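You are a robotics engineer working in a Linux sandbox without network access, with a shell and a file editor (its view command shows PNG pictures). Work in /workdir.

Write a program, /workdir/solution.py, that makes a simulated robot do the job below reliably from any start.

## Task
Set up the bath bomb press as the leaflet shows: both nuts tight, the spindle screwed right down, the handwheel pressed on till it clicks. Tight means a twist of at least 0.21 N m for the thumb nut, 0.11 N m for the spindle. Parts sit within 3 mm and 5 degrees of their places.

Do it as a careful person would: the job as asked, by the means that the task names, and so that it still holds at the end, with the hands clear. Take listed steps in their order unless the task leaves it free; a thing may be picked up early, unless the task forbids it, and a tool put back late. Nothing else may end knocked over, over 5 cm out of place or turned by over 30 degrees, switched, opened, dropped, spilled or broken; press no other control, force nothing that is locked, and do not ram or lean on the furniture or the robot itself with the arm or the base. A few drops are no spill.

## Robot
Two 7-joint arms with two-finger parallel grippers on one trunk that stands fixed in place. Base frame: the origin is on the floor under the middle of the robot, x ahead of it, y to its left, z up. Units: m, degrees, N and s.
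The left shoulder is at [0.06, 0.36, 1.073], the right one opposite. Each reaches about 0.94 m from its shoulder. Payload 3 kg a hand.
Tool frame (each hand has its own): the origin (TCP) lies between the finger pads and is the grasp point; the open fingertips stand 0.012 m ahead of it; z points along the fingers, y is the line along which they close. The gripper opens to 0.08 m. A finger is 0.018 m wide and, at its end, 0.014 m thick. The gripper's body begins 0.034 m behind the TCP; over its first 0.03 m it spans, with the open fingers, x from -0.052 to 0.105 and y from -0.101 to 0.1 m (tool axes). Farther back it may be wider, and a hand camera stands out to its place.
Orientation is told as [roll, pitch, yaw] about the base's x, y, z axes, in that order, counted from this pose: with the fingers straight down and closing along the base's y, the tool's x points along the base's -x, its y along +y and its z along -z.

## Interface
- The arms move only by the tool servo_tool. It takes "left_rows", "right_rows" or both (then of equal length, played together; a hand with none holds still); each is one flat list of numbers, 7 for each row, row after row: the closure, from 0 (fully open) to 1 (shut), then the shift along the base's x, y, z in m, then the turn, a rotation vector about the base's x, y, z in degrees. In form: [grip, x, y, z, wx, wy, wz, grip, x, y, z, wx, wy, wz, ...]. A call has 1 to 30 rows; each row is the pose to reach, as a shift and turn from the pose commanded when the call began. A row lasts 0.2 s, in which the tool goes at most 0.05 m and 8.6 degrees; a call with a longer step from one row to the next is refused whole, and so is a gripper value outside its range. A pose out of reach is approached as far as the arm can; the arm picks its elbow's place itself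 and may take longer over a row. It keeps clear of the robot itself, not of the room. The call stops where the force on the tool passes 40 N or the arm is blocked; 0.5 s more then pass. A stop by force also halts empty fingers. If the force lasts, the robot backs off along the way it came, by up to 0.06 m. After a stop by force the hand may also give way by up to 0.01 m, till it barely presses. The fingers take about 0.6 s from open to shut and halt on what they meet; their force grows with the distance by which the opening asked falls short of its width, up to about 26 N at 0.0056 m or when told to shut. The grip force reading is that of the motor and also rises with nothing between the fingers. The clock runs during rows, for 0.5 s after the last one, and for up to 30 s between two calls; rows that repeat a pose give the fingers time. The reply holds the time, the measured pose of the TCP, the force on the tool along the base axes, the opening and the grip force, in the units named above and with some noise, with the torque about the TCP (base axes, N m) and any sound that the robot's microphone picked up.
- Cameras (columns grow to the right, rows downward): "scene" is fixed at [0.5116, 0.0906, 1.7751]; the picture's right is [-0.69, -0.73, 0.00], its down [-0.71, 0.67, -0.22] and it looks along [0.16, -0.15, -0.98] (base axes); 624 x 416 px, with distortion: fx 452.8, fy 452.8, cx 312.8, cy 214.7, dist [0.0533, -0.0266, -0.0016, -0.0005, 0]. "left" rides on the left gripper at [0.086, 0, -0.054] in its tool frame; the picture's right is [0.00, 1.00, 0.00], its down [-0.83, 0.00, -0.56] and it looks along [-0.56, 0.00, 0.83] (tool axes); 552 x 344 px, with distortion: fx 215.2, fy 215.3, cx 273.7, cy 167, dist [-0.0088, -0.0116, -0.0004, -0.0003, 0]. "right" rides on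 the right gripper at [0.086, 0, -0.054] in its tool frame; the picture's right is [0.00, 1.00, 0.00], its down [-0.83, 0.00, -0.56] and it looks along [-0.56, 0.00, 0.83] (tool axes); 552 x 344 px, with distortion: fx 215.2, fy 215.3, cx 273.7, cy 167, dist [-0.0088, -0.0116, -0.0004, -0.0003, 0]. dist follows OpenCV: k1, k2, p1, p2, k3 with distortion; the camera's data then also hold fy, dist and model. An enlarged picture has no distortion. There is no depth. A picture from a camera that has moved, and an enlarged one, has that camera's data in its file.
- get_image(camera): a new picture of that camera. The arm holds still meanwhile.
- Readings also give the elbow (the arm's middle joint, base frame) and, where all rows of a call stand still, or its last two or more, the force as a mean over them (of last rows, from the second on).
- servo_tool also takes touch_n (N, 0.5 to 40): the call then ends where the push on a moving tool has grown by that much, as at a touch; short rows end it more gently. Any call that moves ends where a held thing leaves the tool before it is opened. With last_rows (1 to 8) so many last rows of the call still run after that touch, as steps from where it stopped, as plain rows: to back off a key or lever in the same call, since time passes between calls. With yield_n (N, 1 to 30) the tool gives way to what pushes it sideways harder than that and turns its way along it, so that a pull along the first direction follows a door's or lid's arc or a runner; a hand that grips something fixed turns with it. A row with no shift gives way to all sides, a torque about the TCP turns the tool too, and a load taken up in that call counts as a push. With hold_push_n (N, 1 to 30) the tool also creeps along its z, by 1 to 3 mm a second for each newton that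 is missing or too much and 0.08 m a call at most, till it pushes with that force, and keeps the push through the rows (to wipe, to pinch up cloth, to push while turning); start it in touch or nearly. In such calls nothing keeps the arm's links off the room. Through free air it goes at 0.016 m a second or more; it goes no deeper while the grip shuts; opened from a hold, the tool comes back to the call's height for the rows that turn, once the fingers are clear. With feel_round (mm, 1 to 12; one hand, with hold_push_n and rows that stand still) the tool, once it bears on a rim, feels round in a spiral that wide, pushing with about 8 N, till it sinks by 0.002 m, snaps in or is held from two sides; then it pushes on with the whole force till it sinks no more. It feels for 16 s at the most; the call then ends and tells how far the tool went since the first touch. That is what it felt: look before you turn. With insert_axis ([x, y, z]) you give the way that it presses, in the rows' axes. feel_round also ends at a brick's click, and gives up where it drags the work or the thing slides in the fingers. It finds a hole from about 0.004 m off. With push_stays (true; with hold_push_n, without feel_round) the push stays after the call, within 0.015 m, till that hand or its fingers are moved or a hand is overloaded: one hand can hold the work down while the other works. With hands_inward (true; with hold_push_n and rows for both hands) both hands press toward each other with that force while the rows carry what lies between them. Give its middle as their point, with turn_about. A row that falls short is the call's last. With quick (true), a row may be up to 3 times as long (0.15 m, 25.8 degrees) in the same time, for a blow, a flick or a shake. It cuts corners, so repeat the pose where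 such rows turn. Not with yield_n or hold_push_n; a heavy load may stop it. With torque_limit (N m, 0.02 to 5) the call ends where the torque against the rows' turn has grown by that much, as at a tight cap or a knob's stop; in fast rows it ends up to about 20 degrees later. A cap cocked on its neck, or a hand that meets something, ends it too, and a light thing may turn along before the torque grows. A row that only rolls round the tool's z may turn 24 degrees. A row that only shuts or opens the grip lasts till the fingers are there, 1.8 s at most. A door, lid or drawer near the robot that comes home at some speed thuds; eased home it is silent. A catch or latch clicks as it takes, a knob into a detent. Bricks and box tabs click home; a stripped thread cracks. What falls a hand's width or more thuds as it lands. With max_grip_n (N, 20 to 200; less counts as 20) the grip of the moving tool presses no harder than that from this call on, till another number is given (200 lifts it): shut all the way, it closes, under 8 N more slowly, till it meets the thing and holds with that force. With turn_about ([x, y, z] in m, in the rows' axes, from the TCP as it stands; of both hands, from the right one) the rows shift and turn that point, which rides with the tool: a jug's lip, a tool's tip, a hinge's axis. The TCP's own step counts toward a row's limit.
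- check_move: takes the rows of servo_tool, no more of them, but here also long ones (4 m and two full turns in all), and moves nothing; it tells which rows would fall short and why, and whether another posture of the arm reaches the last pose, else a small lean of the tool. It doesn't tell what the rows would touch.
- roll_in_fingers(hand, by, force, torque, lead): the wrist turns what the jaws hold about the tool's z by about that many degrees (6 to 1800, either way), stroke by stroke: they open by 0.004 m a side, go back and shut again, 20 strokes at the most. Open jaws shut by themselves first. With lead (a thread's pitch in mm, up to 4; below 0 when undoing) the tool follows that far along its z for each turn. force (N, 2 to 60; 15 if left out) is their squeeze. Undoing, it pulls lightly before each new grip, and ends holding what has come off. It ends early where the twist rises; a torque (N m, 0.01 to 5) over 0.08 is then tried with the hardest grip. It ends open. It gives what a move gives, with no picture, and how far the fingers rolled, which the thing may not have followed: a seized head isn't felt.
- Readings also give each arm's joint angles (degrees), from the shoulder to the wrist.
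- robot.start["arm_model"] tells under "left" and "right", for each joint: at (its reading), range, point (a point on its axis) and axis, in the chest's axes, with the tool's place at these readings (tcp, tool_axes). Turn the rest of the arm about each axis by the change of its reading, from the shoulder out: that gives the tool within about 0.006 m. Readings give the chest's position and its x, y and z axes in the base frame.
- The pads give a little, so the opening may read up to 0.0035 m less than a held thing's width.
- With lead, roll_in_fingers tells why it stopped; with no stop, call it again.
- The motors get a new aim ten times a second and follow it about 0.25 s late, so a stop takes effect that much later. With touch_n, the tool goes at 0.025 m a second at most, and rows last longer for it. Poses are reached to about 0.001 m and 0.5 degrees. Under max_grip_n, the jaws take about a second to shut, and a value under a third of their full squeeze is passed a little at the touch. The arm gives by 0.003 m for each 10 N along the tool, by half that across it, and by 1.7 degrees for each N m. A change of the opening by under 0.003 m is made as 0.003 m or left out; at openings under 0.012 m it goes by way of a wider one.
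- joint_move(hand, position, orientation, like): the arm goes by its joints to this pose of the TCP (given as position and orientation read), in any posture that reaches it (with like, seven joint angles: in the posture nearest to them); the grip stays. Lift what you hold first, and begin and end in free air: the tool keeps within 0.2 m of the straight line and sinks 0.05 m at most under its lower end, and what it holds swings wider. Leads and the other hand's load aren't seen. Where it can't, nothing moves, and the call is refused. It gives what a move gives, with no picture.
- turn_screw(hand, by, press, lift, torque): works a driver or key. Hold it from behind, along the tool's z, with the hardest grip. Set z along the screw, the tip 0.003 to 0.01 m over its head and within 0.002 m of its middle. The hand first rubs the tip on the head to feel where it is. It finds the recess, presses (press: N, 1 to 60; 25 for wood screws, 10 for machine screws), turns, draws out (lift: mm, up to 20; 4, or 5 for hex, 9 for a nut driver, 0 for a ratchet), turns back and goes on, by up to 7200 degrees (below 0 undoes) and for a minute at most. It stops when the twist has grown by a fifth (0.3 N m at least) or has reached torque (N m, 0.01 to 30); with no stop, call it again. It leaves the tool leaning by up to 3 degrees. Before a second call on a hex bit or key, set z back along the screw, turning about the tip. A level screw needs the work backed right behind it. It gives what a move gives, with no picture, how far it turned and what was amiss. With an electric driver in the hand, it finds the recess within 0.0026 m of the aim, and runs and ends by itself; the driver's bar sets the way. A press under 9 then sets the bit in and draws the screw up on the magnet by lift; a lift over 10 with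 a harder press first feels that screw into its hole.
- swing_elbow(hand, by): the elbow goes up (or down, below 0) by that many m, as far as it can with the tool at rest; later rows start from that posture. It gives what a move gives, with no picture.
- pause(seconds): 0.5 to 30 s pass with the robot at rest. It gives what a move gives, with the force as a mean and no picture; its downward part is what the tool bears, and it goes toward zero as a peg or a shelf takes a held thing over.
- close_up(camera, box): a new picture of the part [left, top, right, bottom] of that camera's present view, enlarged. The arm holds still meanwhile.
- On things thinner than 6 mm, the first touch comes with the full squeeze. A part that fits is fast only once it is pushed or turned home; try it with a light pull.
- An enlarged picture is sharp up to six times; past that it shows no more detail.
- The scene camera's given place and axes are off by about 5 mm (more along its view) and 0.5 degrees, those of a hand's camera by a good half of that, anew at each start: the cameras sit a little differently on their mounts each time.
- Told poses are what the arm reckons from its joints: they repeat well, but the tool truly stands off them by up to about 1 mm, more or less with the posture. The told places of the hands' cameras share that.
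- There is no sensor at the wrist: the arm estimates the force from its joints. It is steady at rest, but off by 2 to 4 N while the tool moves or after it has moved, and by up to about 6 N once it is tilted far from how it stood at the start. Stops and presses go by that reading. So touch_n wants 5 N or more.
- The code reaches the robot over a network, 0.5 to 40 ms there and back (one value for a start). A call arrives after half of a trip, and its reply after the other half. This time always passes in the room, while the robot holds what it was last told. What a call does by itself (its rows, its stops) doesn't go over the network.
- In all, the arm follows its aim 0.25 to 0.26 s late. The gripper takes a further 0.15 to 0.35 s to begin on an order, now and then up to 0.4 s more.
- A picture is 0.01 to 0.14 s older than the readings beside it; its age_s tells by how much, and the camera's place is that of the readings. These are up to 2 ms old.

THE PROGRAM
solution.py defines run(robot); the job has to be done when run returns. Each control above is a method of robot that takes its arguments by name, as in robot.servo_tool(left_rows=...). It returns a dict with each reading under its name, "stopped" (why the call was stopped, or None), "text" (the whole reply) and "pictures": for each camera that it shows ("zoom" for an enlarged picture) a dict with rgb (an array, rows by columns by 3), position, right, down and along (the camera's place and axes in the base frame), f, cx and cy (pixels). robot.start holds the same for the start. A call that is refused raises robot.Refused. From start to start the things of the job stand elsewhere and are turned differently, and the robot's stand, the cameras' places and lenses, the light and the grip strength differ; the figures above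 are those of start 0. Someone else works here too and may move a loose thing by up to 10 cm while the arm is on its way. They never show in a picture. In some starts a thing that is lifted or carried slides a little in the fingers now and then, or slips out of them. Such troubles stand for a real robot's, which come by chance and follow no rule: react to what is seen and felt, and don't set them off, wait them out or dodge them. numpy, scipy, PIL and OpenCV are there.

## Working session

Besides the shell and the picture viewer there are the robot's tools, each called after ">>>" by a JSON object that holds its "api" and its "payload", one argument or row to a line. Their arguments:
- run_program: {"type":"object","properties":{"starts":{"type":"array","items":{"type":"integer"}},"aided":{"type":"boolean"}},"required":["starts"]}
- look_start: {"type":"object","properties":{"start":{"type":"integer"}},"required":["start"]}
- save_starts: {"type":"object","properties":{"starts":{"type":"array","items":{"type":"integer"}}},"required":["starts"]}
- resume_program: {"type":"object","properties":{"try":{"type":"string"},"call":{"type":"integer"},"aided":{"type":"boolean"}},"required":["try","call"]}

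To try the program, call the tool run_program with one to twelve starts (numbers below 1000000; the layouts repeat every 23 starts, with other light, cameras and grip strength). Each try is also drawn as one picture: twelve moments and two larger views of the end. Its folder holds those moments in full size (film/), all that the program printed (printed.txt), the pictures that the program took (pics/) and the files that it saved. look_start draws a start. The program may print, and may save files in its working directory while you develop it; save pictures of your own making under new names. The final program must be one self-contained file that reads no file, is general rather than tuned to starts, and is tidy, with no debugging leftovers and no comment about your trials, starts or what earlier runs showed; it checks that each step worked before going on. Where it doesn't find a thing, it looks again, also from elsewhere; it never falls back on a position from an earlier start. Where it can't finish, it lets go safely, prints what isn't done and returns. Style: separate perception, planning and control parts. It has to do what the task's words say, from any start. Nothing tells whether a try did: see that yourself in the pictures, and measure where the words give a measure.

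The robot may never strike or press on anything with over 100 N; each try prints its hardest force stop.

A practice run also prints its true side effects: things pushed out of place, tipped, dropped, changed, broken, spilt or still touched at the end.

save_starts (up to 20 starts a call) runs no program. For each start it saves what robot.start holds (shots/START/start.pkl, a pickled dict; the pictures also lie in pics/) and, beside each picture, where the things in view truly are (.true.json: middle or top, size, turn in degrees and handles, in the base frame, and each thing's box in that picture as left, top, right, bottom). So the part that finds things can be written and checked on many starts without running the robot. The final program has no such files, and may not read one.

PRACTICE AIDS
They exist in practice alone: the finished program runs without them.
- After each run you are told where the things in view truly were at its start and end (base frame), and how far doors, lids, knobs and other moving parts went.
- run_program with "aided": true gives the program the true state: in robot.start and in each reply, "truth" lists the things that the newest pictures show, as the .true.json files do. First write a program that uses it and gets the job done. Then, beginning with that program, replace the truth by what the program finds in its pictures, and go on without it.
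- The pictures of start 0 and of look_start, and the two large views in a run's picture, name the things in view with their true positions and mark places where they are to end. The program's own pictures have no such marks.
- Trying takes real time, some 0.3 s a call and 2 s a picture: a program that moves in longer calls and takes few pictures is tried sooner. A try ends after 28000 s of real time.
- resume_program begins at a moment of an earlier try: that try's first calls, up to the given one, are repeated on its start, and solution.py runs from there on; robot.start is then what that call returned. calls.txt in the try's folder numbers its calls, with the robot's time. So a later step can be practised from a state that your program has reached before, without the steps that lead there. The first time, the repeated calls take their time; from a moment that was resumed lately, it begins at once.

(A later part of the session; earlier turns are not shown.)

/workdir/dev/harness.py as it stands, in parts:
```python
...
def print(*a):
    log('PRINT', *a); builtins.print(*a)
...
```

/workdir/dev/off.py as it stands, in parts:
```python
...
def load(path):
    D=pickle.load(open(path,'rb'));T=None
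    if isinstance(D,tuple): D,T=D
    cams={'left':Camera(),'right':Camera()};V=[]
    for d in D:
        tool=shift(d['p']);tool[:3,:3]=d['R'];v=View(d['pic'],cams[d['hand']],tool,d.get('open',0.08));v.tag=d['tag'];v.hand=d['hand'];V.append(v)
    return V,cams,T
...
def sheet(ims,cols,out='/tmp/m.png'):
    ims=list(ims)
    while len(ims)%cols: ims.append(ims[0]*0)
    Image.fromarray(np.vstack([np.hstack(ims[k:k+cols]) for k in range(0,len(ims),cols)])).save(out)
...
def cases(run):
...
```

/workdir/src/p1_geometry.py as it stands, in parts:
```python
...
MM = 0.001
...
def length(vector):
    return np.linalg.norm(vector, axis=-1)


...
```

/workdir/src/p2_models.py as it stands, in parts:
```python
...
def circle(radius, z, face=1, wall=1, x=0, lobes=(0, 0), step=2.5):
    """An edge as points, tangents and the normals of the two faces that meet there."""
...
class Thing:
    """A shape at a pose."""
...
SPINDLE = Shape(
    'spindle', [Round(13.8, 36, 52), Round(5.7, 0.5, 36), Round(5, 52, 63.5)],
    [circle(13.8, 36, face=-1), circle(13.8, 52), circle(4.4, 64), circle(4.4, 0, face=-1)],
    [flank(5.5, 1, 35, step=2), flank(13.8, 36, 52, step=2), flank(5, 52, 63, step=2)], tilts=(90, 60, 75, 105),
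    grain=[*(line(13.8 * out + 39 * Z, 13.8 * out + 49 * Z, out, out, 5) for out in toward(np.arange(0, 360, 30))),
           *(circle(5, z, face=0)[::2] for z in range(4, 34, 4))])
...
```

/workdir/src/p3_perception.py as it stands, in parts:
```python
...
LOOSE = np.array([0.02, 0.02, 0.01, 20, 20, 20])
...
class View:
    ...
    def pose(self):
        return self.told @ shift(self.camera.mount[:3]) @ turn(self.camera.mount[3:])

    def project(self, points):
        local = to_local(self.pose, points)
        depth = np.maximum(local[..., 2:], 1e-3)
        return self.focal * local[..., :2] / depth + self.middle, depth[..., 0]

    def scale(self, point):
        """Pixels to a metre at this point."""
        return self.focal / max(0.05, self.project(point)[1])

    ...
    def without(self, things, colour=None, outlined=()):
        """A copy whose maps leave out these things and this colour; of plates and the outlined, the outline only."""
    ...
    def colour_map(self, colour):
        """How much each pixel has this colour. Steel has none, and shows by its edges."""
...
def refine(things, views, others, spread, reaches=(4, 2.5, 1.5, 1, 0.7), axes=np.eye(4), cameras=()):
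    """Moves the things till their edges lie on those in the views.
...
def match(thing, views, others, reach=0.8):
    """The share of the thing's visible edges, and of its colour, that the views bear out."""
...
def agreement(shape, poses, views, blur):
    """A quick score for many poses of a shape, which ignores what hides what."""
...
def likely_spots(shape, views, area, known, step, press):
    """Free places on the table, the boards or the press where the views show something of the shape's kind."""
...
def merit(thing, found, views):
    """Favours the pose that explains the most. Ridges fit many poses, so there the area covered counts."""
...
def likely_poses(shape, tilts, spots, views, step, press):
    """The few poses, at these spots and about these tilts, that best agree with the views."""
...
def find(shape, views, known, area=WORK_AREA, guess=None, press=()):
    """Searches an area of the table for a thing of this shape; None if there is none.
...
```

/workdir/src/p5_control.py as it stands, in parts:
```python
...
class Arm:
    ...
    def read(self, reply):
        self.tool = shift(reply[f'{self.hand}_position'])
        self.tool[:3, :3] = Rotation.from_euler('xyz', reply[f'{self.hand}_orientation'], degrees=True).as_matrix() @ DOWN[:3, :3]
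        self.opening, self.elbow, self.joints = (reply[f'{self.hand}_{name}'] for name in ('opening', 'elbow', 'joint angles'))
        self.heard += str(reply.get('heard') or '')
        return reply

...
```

View /workdir/runs/036_start3/film.png

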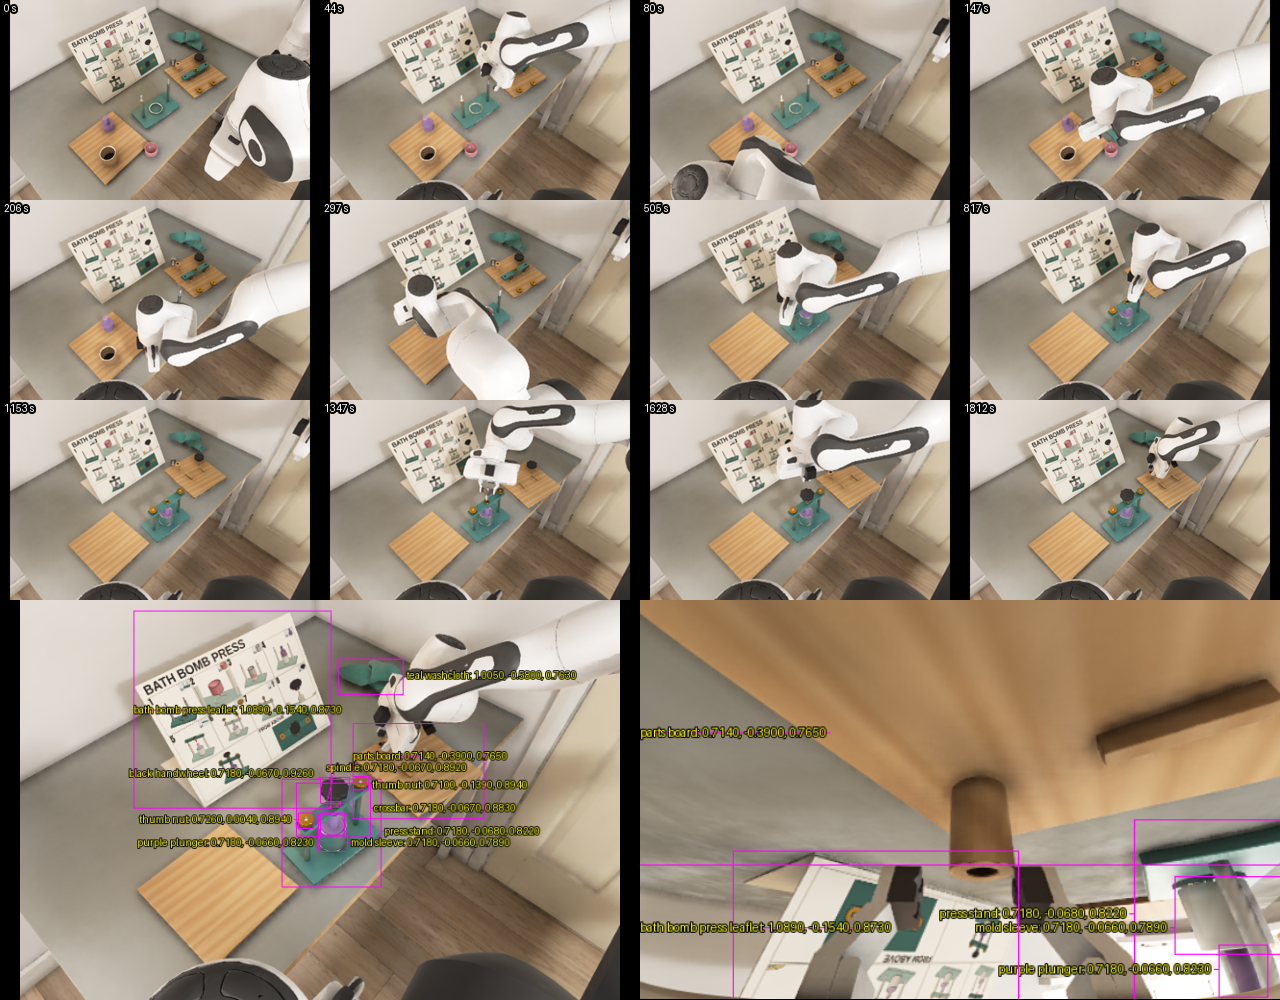

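```bash
cd /workdir && grep -v "in grown" runs/036_start3/log.txt | cut -c1-230 | sed -n '128,200p'; python - <<'EOF'
import json,glob,collections
c=collections.defaultdict(list)
for f in glob.glob('/workdir/shots/*/pics/*.true.json'):
    T=json.load(open(f))
    T=T if isinstance(T,list) else T.get('things',T)
    for t in T: c[t['name']].append((f.split('/')[3],[round(x,2) for x in t.get('centre',t.get('middle',[0]))]))
for n,v in c.items():
    v=sorted(set((a,tuple(b)) for a,b in v))
    print(n,len(v), v[:12] if len(v)<9 else '')
EOF
```

```text
  975/1201 #348 DONE 6
  991/1222 #356    find spindle None e0.25 c1.00 n330 o313
 1011/1252 #363    find spindle None e0.33 c1.00 n235 o324
 1044/1281 #372    find spindle None e0.27 c1.00 n350 o335
 1070/1308 #380    find spindle None e0.33 c1.00 n366 o346
 1096/1334 #388    find spindle None e0.27 c1.00 n301 o357
 1118/1347 #393   ELBOW [0.2372, -0.435, 1.337] [0.661, -0.5762, 0.9738] [-25.8, 21.5, 6.6, 104.2, -2.8, 55.0, -107.8]
 1124/1357 #397    find spindle None e0.30 c1.00 n357 o368
 1141/1376 #404    find spindle None e0.17 c1.00 n321 o379
 1153/1383 #405   ELBOW [-0.05, -0.4509, 1.367] [0.4198, -0.3593, 1.1293] [26.9, -39.0, -22.3, 143.5, -14.1, 73.9, 13.1]
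 1169/1400 #415    find spindle None e0.12 c1.00 n252 o390
 1192/1417 #423    find  spindle [ 0.9414 -0.3805  0.7549] t93 ERR [ 0.4 -0.5 -0.1] t92 e0.72 c1.00 n315 o401
 1201/1425 #428    find  spindle [ 0.9415 -0.3798  0.7553] t92 ERR [0.5 0.2 0.3] t92 e0.76 c1.00 n213 o413
 1201/1427 #428   plan spindle None
 1214/1435 #434    refit True holder [ 0.8908 -0.3546  0.77  ] t0 e0.88 c0.98 n51 o419
 1237/1458 #447    refit True board [ 0.7217 -0.3923  0.745 ] t0 ERR [ -0.3  -0.3 -20. ] t0 e0.80 c0.82 n329 o425
 1244/1465 #452    find  spindle [ 0.9417 -0.3792  0.7542] t90 ERR [0.7 0.8 0.2] t90 e0.77 c1.00 n239 o437
 1244/1482 #452   plan spindle right cost 8.3 lean 33 w20/30 final False
 1273/1500 #458    refine in pick spindle [ 0.9414 -0.3793  0.7543] t90 ERR [0.4 0.7 0.3] t90 by [-0.3 -0.1  0.1] e0.58 c1.00 n119 o438 
 1278/1503 #460     take p [ 0.9205 -0.3582  0.7621] lean 32.4 open 0.0104 bottom 14.5
 1295/1523 #466     creep touched False p [ 0.7706 -0.4263  0.7968] lean 26.8 open 0.0104 bottom 48.7 short [-0.1 -0.8 -0.2]
 1297/1526 #467     creep touched False p [ 0.7707 -0.4264  0.7686] lean 27.0 open 0.0104 bottom 20.5 short [-0.1  0.1 -0.4]
 1299/1528 #468      . servo_tool {'touch_n': 7} stopped in row 4 (right hand): force changed by as much as was asked; cp now lies on the row's line, as far along as the tool got
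 1299/1528 #468     creep touched True p [ 0.7705 -0.4269  0.7669] lean 26.9 open 0.0104 bottom 18.8 short [ 0.2  0.5 -8.9]
 1313/1541 #477    find  spindle [ 0.7808 -0.3934  0.7629] t76 ERR [-0.2  0.6 -0.1] t76 e0.77 c1.00 n241 o450
 1313/1542 #477   plan spindle right cost 3.4 lean 16 w28/38 final True
 1322/1547 #482    refine in pick spindle [ 0.7808 -0.3935  0.7627] t77 ERR [-0.2  0.5 -0.3] t76 by [ 0.  -0.1 -0.2] e0.72 c1.00 n116 o451 
 1326/1551 #484     take p [ 0.7851 -0.3817  0.7721] lean 16.5 open 0.0270 bottom 15.3
 1339/1567 #490     creep touched False p [ 0.722  -0.0724  0.9535] lean 60.3 open 0.0270 bottom 167.1 short [-0.3  0.1 -0.1]
 1339/1568 #491    refine in measure_grip crossbar [ 0.7175 -0.066   0.883 ] t0 ERR [-0.5  1.   0. ] t0 by [-1.   1.   0.1] e0.81 c0.69 n115 o452 
 1347/1577 #494    refine in steadied stand [ 0.7171 -0.0662  0.8225] t0 ERR [-0.9  1.8  0.5] t0 by [-0. -0. -0.] e0.41 c1.00 n139 o453 [array([-0.75, -1.75, -3.17, -0.08,  0.15,  0.09])]
 1347/1577 #494    gauge spindle [ 0.7187 -0.0672  0.9386] t1 ERR [ 0.7 -0.2  0.6] t0 e0.77 c1.00 n236 slid [0.5 0.2 0.1] [-0.1  1.7  0.2] o458
 1352/1588 #498      . servo_tool {'touch_n': 8} stopped in row 11 (right hand): force changed by as much as was asked; cp now lies on the row's line, as far along as the tool got
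 1352/1588 #498     creep touched True p [ 0.7211 -0.0725  0.9169] lean 61.7 open 0.0270 bottom 130.1 short [-0.1  1.  -3.1]
 1366/1598 #506    refit True spindle [ 0.7177 -0.0668  0.9028] t0 ERR [-0.3  0.2  0.8] t0 e0.72 c1.00 n181 o464
 1366/1598 #506   sits True [ 0.6084 10.8247  0.126 ]
 1372/1602 #511    refine in tighten spindle [ 0.7176 -0.0665  0.9025] t0 ERR [-0.4  0.5  0.5] t0 by [-0.   0.3 -0.4] e0.78 c1.00 n90 o465 
 1429/1686 #516      . roll_in_fingers {'hand': 'right', 'by': 720, 'force': 15, 'torque': 0.2, 'lead': 1.75} fingers rolled: 720.0 | strokes: 6
 1429/1686 #516     screw (False, 720.0) p [ 0.7172 -0.0673  0.918 ] lean 0.7 open 0.0426
 1429/1687 #517    refine in tighten spindle [ 0.7177 -0.0665  0.8991] t0 ERR [-0.3  0.5  0.1] t0 by [0.  0.1 0.1] e0.80 c1.00 n90 o466 
 1483/1768 #521      . roll_in_fingers {'hand': 'right', 'by': 720, 'force': 15, 'torque': 0.2, 'lead': 1.75} fingers rolled: 720.0 | strokes: 6
 1483/1768 #521     screw (False, 720.0) p [ 0.7179 -0.0668  0.9144] lean 0.8 open 0.0426
 1483/1769 #522    refine in tighten spindle [ 0.7178 -0.0665  0.896 ] t0 ERR [-0.2  0.5  1. ] t0 by [ 0.1 -0.1  0.4] e0.78 c1.00 n87 o467 
 1546/1860 #526      . roll_in_fingers {'hand': 'right', 'by': 720, 'force': 15, 'torque': 0.2, 'lead': 1.75} fingers rolled: 677.0 | strokes: 7 | stopped: the twist at the wrist rose to the torque asked for
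 1546/1860 #526     screw (True, 677.0) p [ 0.7178 -0.0678  0.9123] lean 0.8 open 0.0432
 1546/1861 #527    refine in tighten spindle [ 0.7175 -0.0667  0.8921] t0 ERR [-0.5  0.3  0.1] t0 by [-0.2 -0.2 -0.6] e0.86 c1.00 n86 o468 
 1566/1884 #531      . roll_in_fingers {'hand': 'right', 'by': 360, 'force': 15, 'torque': 0.2, 'lead': 1.75} fingers rolled: 1.0 | strokes: 2 | stopped: the twist at the wrist rose to the torque asked for
 1566/1884 #531     screw (True, 1.0) p [ 0.7178 -0.0667  0.9118] lean 0.4 open 0.0432
 1575/1891 #538    refit True spindle [ 0.7175 -0.0668  0.8924] t0 ERR [-0.5  0.2  0.4] t0 e0.81 c1.00 n174 o474
 1575/1891 #538   sits True [0.8366 0.398  0.4954]
 1575/1891 #538 DONE 7
 1585/1898 #543    find  handwheel [ 0.7666 -0.4886  0.7629] t3 ERR [-0.4  0.4 -0.1] t0 e0.81 c0.99 n127 o482
 1585/1899 #543   plan handwheel right cost 0.0 lean 3 w54/64 final True
 1590/1903 #547    refine in pick handwheel [ 0.7664 -0.4886  0.7628] t2 ERR [-0.6  0.4 -0.2] t0 by [-0.2 -0.1 -0.1] e0.83 c1.00 n64 o483 
 1595/1906 #549     take p [ 0.7663 -0.489   0.7708] lean 2.7 open 0.0532 bottom 10.2
 1605/1917 #554    refine in measure_grip spindle [ 0.7178 -0.0665  0.8924] t0 ERR [-0.2  0.5  0.4] t0 by [0.3 0.3 0. ] e0.79 c1.00 n88 o484 
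 1611/1924 #557    refine in steadied stand [ 0.7184 -0.0668  0.8224] t0 ERR [0.4 1.2 0.4] t0 by [-0. -0. -0.] e0.45 c1.00 n113 o485 [array([-0.27, -0.64, -2.57, -0.01,  0.15,  0.09])]
 1611/1925 #557    gauge handwheel [ 0.7184 -0.0666  0.9522] t1 ERR [0.4 0.4 0.2] t2 e0.70 c0.89 n127 slid [-0.7  0.1  0.5] [-0.  -0.8  0. ] o490
 1616/1931 #561     creep touched False p [ 0.7179 -0.0671  0.9349] lean 0.3 open 0.0530 bottom 173.8 short [-0.2 -0.3 -2.8]
 1626/1939 #568    refit True handwheel [ 0.7186 -0.0669  0.9259] t3 ERR [ 0.6  0.1 -1.1] t0 e0.81 c0.89 n125 o496
 1626/1939 #568   sits True [1.0016 0.2247 2.9278]
 1637/1948 #572      . servo_tool {'touch_n': 9} stopped in row 11 (right hand): force changed by as much as was asked; cp now lies on the row's line, as far along as the tool got
 1637/1948 #572     creep touched True p [ 0.7185 -0.0658  0.9523] lean 0.1 open 0.0000 short [ 0.1 -0.4 -7.3]
 1641/1957 #573      . servo_tool {'hold_push_n': 18, 'insert_axis': [0, 0, -1]} heard: snap
 1641/1957 #573     push p [ 0.7184 -0.0658  0.951 ] lean 0.1 open 0.0000
 1652/1966 #581    refit True handwheel [ 0.7173 -0.0666  0.9253] t3 ERR [-0.7  0.4 -0.7] t0 e0.81 c1.00 n127 o502
 1652/1966 #581   sits True [ 0.4203 -0.3717  3.0086]
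 1652/1966 #581 DONE 8
 1660/1973 #588    refit True stand [ 0.7171 -0.0671  0.8225] t0 ERR [-0.9  0.9  0.5] t0 e0.82 c0.86 n470 o518
 1660/1973 #588   find_stand fitted 8
 1674/1983 #594    refit False holder [ 0.8105 -0.3534  0.77  ] t0 e0.45 c0.86 n51 o524
 1674/1983 #594 PRINT Trouble: the holder is not where it was.
 1689/1995 #604    refit True stand [ 0.7174 -0.0673  0.8225] t0 ERR [-0.6  0.7  0.5] t0 e0.76 c0.83 n482 o540
press stand 12 
pink mold cup 12 
mold sleeve 12 
purple plunger 12 
crossbar 12 
thumb nut 24 
spindle 12 
black handwheel 12 
parts board 21 
```

```bash
cd /workdir && grep -n "find spindle\|find  spindle" runs/036_start3/log.txt | head -4; cat > /tmp/u.py <<'EOF'
exec(open('/workdir/dev/off.py').read())
C=[c for c in cases('036_start3') if c['kind']=='find' and c['S'] is SPINDLE]
print([c['o'] for c in C])
ims=[]
for c in (C[0],C[10]):
    V=c['V']()
    p=np.array([0.9415,-0.3798,0.755])
    for v in V:
        u=v.project(p)[0]; print(u, v.scale(p)*MM)
        im=v.rgb.copy(); cv2.circle(im,tuple(u.round().astype(int).tolist()),40,(255,0,0),1); ims.append(cv2.resize(im,(552,344)))
sheet(ims,3)
EOF
python /tmp/u.py
```

```text
109:   85/  98 #55    find spindle None e0.46 c1.00 n332 o106
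120:   85/ 103 #55    find spindle None e0.33 c1.00 n207 o117
376:  991/1222 #356    find spindle None e0.25 c1.00 n330 o313
387: 1011/1252 #363    find spindle None e0.33 c1.00 n235 o324
[106, 117, 313, 324, 335, 346, 357, 368, 379, 390, 401, 413, 437, 450]
[236.2374 226.3107] 0.7066779640394153
[183.8567 227.4115] 0.8144116338739141
[366.0986 236.6605] 0.8023559490161378
[272.5094 277.4327] 0.7166009381998613
[127.7863 201.9199] 0.8667883981338182
[123.8602  89.4732] 1.3214419249236071
```

View /tmp/m.png

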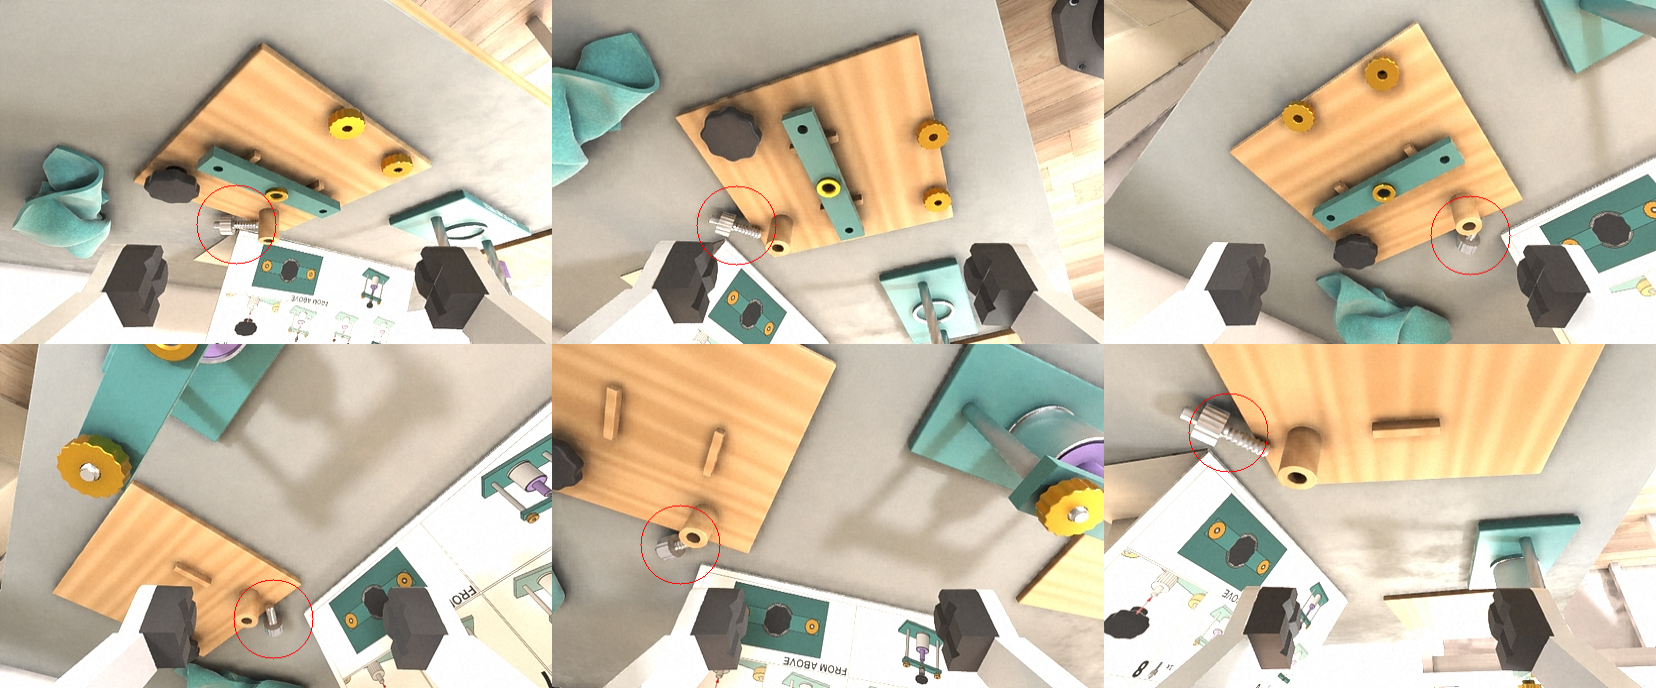

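```bash
cd /workdir && sed -n '/def colour_map/,/^def agreement/p' src/p3*.py; cat > /tmp/u.py <<'EOF'
exec(open('/workdir/dev/off.py').read())
C=[c for c in cases('036_start3') if c['kind']=='find' and c['S'] is SPINDLE]
good=find(SPINDLE,C[11]['V'](),C[11]['K'],*C[11]['args'])
c=C[0]; K=c['K']; V=[v.without(K,'teal') for v in c['V']()]
step=0.005
spots=likely_spots(SPINDLE,V,c['args'][0],K,step,())
print(len(spots), np.sort(length((spots-good.centre)[:,:2]))[:5])
print('true', agreement(SPINDLE,good.pose[None],V,0.8*step), agreement(SPINDLE,good.pose[None],V,0.2*step), match(good,V,K,5/6), merit(good,match(good,V,K,5/6),V))
P=np.array(likely_poses(SPINDLE,(90,),spots,V,step,()))
for p,s in zip(P,agreement(SPINDLE,P,V,0.2*step)):
    t=Thing(SPINDLE,p); print(t.centre,s,end=' '); refine([t],V,K,LOOSE,np.array([0.6, 0.4, 0.3, 0.2, 0.15, 0.12])*5); m=match(t,V,K,5/6); print(t.centre,m,merit(t,m,V))
ims=[]
for v in V:
    im=(v.rgb*(0.4+0.6*v.heeded[...,None])).astype(np.uint8)
    for u in v.project(spots+0.014*Z)[0]: cv2.circle(im,tuple(u.round().astype(int).tolist()),0,(255,0,0),-1)
    ims.append(im)
ims+=[np.repeat((np.clip(v.colour_map(None),0,1)*255).astype(np.uint8)[...,None],3,2) for v in V]
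sheet(ims,3)
EOF
python /tmp/u.py
```

```text
    def colour_map(self, colour):
        """How much each pixel has this colour. Steel has none, and shows by its edges."""
        if colour is None:
            return length(self.edge_map(1))
        if colour not in self.maps:
            red, green, blue = np.moveaxis(self.logs - self.camera.grey, -1, 0)
            unseen_red = 0.25 * ((self.image[..., 0] > CLIPPED) & ~self.glare)
            margins = [np.minimum(value + extra - low, high - value) for value, extra, (low, high)
                       in zip((red - green, blue - green, green), (unseen_red, 0, 0), COLOURS[colour])]
            self.maps[colour] = np.clip(0.5 + np.min(margins, 0) / 0.08, 0, 1).astype(np.float32) * self.heeded
        return self.maps[colour]

    def nearest_edges(self, pixels, normals, reach):
        """How far along each normal the likeliest edge lies, and how strong it is."""
        half = int(np.clip(3 * reach.max(), 4, 60))
        steps = np.arange(-half - 2, half + 3)
        along = normals[:, ::-1] * (1, -1)
        profile = 0
        for aside in (-2, 0, 2):
            spots = ((pixels + aside * along)[:, None] + normals[:, None] * steps[:, None]).astype(np.float32)
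            profile = profile + cv2.remap(self.image, spots, None, cv2.INTER_LINEAR, borderMode=cv2.BORDER_REPLICATE) / 3
        slope = length(profile[:, 2:] - profile[:, :-2])
        before, here, after = slope[:, :-2], slope[:, 1:-1], slope[:, 2:]
        steps = steps[2:-2]
        score = ((here >= before) & (here >= after)) * here ** 2 / (here ** 2 + 0.04 ** 2)
        score = score * np.exp(-0.5 * (steps / reach[:, None]) ** 2)
        best = np.arange(len(pixels)), score.argmax(1)
        between = 0.5 * (before - after)[best] / np.minimum((before - 2 * here + after)[best], -1e-6)
        return steps[best[1]] + np.clip(between, -0.5, 0.5), score[best]

    def unhidden(self, points, things):
        eye = origin(self.pose)
        seen = sample(self.image[4:-4, 4:-4, :1], self.project(points)[0] - 4)[1]
        for thing in (*things, *self.hands):
            if seen.any():
                seen[seen] = ~thing.hides(points[seen], eye)
        return seen

    def sight(self, thing, others, reach):
        """Pairs the thing's visible edge points with edges in the picture."""
        pose = self.pose
        points, tangents, facing = thing.shape.outline(to_local(thing.pose, origin(pose))[None])
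        points, tangents = to_world(thing.pose, points[facing]), tangents[facing[0]] @ thing.pose[:3, :3].T
        seen = self.unhidden(points, [thing, *others])
        if not seen.any():
            return None
        points, tangents = points[seen], tangents[seen]
        pixels, depth = self.project(points)
        across = np.cross(points - origin(pose), tangents) @ pose[:3, :3]
        across /= length(across[:, :2])[:, None] + 1e-12
        scales = self.focal / depth
        offsets, strengths = self.nearest_edges(pixels, across[:, :2], np.maximum(reach * scales, 1.2))
        return Sighting(points, scales[:, None] * across @ pose[:3, :3].T, offsets, strengths, scales)


def refine(things, views, others, spread, reaches=(4, 2.5, 1.5, 1, 0.7), axes=np.eye(4), cameras=()):
    """Moves the things till their edges lie on those in the views.

    spread holds each near its guess, along the given axes. reaches (mm) is how far to
    look for edges in each round. The mounts of the listed cameras are corrected as well.
    """
    guesses = [(thing.pose, thing.centre) for thing in things]
    state = np.concatenate([np.zeros(6 * len(things)), *(camera.mount for camera in cameras)])
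    prior = np.diag(np.concatenate([np.tile(spread, len(things)), np.tile(MOUNT, len(cameras))]) ** -2.0)
    basis = axes[:3, :3]
    for reach in reaches:
        slopes, offsets, weights, noises = [], [], [], []
        for view in views:
            for k, thing in enumerate(things):
                seen = view.sight(thing, [other for other in (*things, *others) if other is not thing], reach * MM)
                if seen is None:
                    continue
                slope = np.zeros((len(seen.points), len(state) // 6, 2, 3))
                slope[:, k] = np.stack([seen.gradients, np.cross(seen.points - thing.centre, seen.gradients)], 1) @ basis
                if view.camera in cameras:
                    lever = np.cross(seen.points - origin(view.pose), seen.gradients)
                    slot = len(things) + cameras.index(view.camera)
                    slope[:, slot] = -np.stack([seen.gradients, lever], 1) @ view.pose[:3, :3]
                slopes.append(slope.reshape(len(slope), -1) * np.tile(RADIANS, len(state) // 6))
                offsets.append(seen.offsets)
                weights.append(seen.strengths)
                noises.append(np.hypot(0.6, 0.2 * reach * MM * seen.scales))
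        if not slopes:
            return
        slope, offset, weight, noise = map(np.concatenate, (slopes, offsets, weights, noises))
        step, trust = np.zeros(len(state)), np.ones(len(offset))
        for _ in range(5):
            weighted = slope.T * (0.15 * weight * trust / noise ** 2)
            step = np.linalg.solve(weighted @ slope + prior, weighted @ offset - prior @ state)
            trust = 1 / (1 + ((offset - slope @ step) / noise) ** 2)
        state = state + step
        twists = state.reshape(-1, 6)
        for thing, (pose, centre), twist in zip(things, guesses, twists):
            thing.pose = moved(pose, (twist.reshape(2, 3) @ basis.T).ravel(), centre)
        for camera, twist in zip(cameras, twists[len(things):]):
            camera.mount = twist


def match(thing, views, others, reach=0.8):
    """The share of the thing's visible edges, and of its colour, that the views bear out."""
    others = [other for other in others if other is not thing]
    strengths, coloured, heeded, visible = [np.zeros(0)], 0, 0, 0
    for view in views:
        seen = view.sight(thing, others, reach * MM)
        if seen is None:
            continue
        strengths.append(seen.strengths)
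        if thing.shape.colour:
            points, normals = thing.shape.body
            points = to_world(thing.pose, points - MM * normals)
            facing = dot(unit(origin(view.pose) - points), normals @ thing.pose[:3, :3].T) > 0.3
            pixels = view.project(points[facing & view.unhidden(points, others)])[0]
            colour, glare, heed = (sample(layer, pixels)[0] for layer in (view.colour_map(thing.shape.colour), view.glare, view.heeded))
            coloured += np.maximum(colour, 0.5 * glare * heed).sum()
            heeded += heed.sum()
            visible += len(pixels)
    strengths = np.concatenate(strengths)
    colour = coloured / max(heeded, 0.35 * visible) if visible else 1.0
    return Match(strengths.sum() / (len(strengths) + 3), colour, len(strengths))


def agreement(shape, poses, views, blur):
263 [0.0011 0.0042 0.0044 0.0057 0.0059]
true [0.0861] [0.1412] Match(edges=np.float64(0.640024292929741), colour=1.0, count=325) 16.334646211473217
[ 0.5774 -0.3832  0.7542] 0.09379166766627905 [ 0.5763 -0.3825  0.7552] Match(edges=np.float64(0.2042213300345603), colour=1.0, count=309) -2.4913557733590475
[ 0.5643 -0.3804  0.7559] 0.0918916232122448 [ 0.5643 -0.3804  0.7559] Match(edges=np.float64(0.21836188779208313), colour=1.0, count=264) -2.132303204181992
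[ 0.5738 -0.4286  0.7521] 0.09126554537849951 [ 0.5739 -0.4276  0.7503] Match(edges=np.float64(0.2224975037484254), colour=1.0, count=260) -2.610128263565173
[ 0.909  -0.3973  0.7601] 0.08330728867474724 [ 0.9097 -0.3983  0.7599] Match(edges=np.float64(0.3310197393991439), colour=1.0, count=317) 0.24683888806131615
[ 0.5684 -0.3713  0.7492] 0.0814286027769677 [ 0.5679 -0.3711  0.7485] Match(edges=np.float64(0.2651706169910876), colour=1.0, count=230) -1.0353580783032466
```

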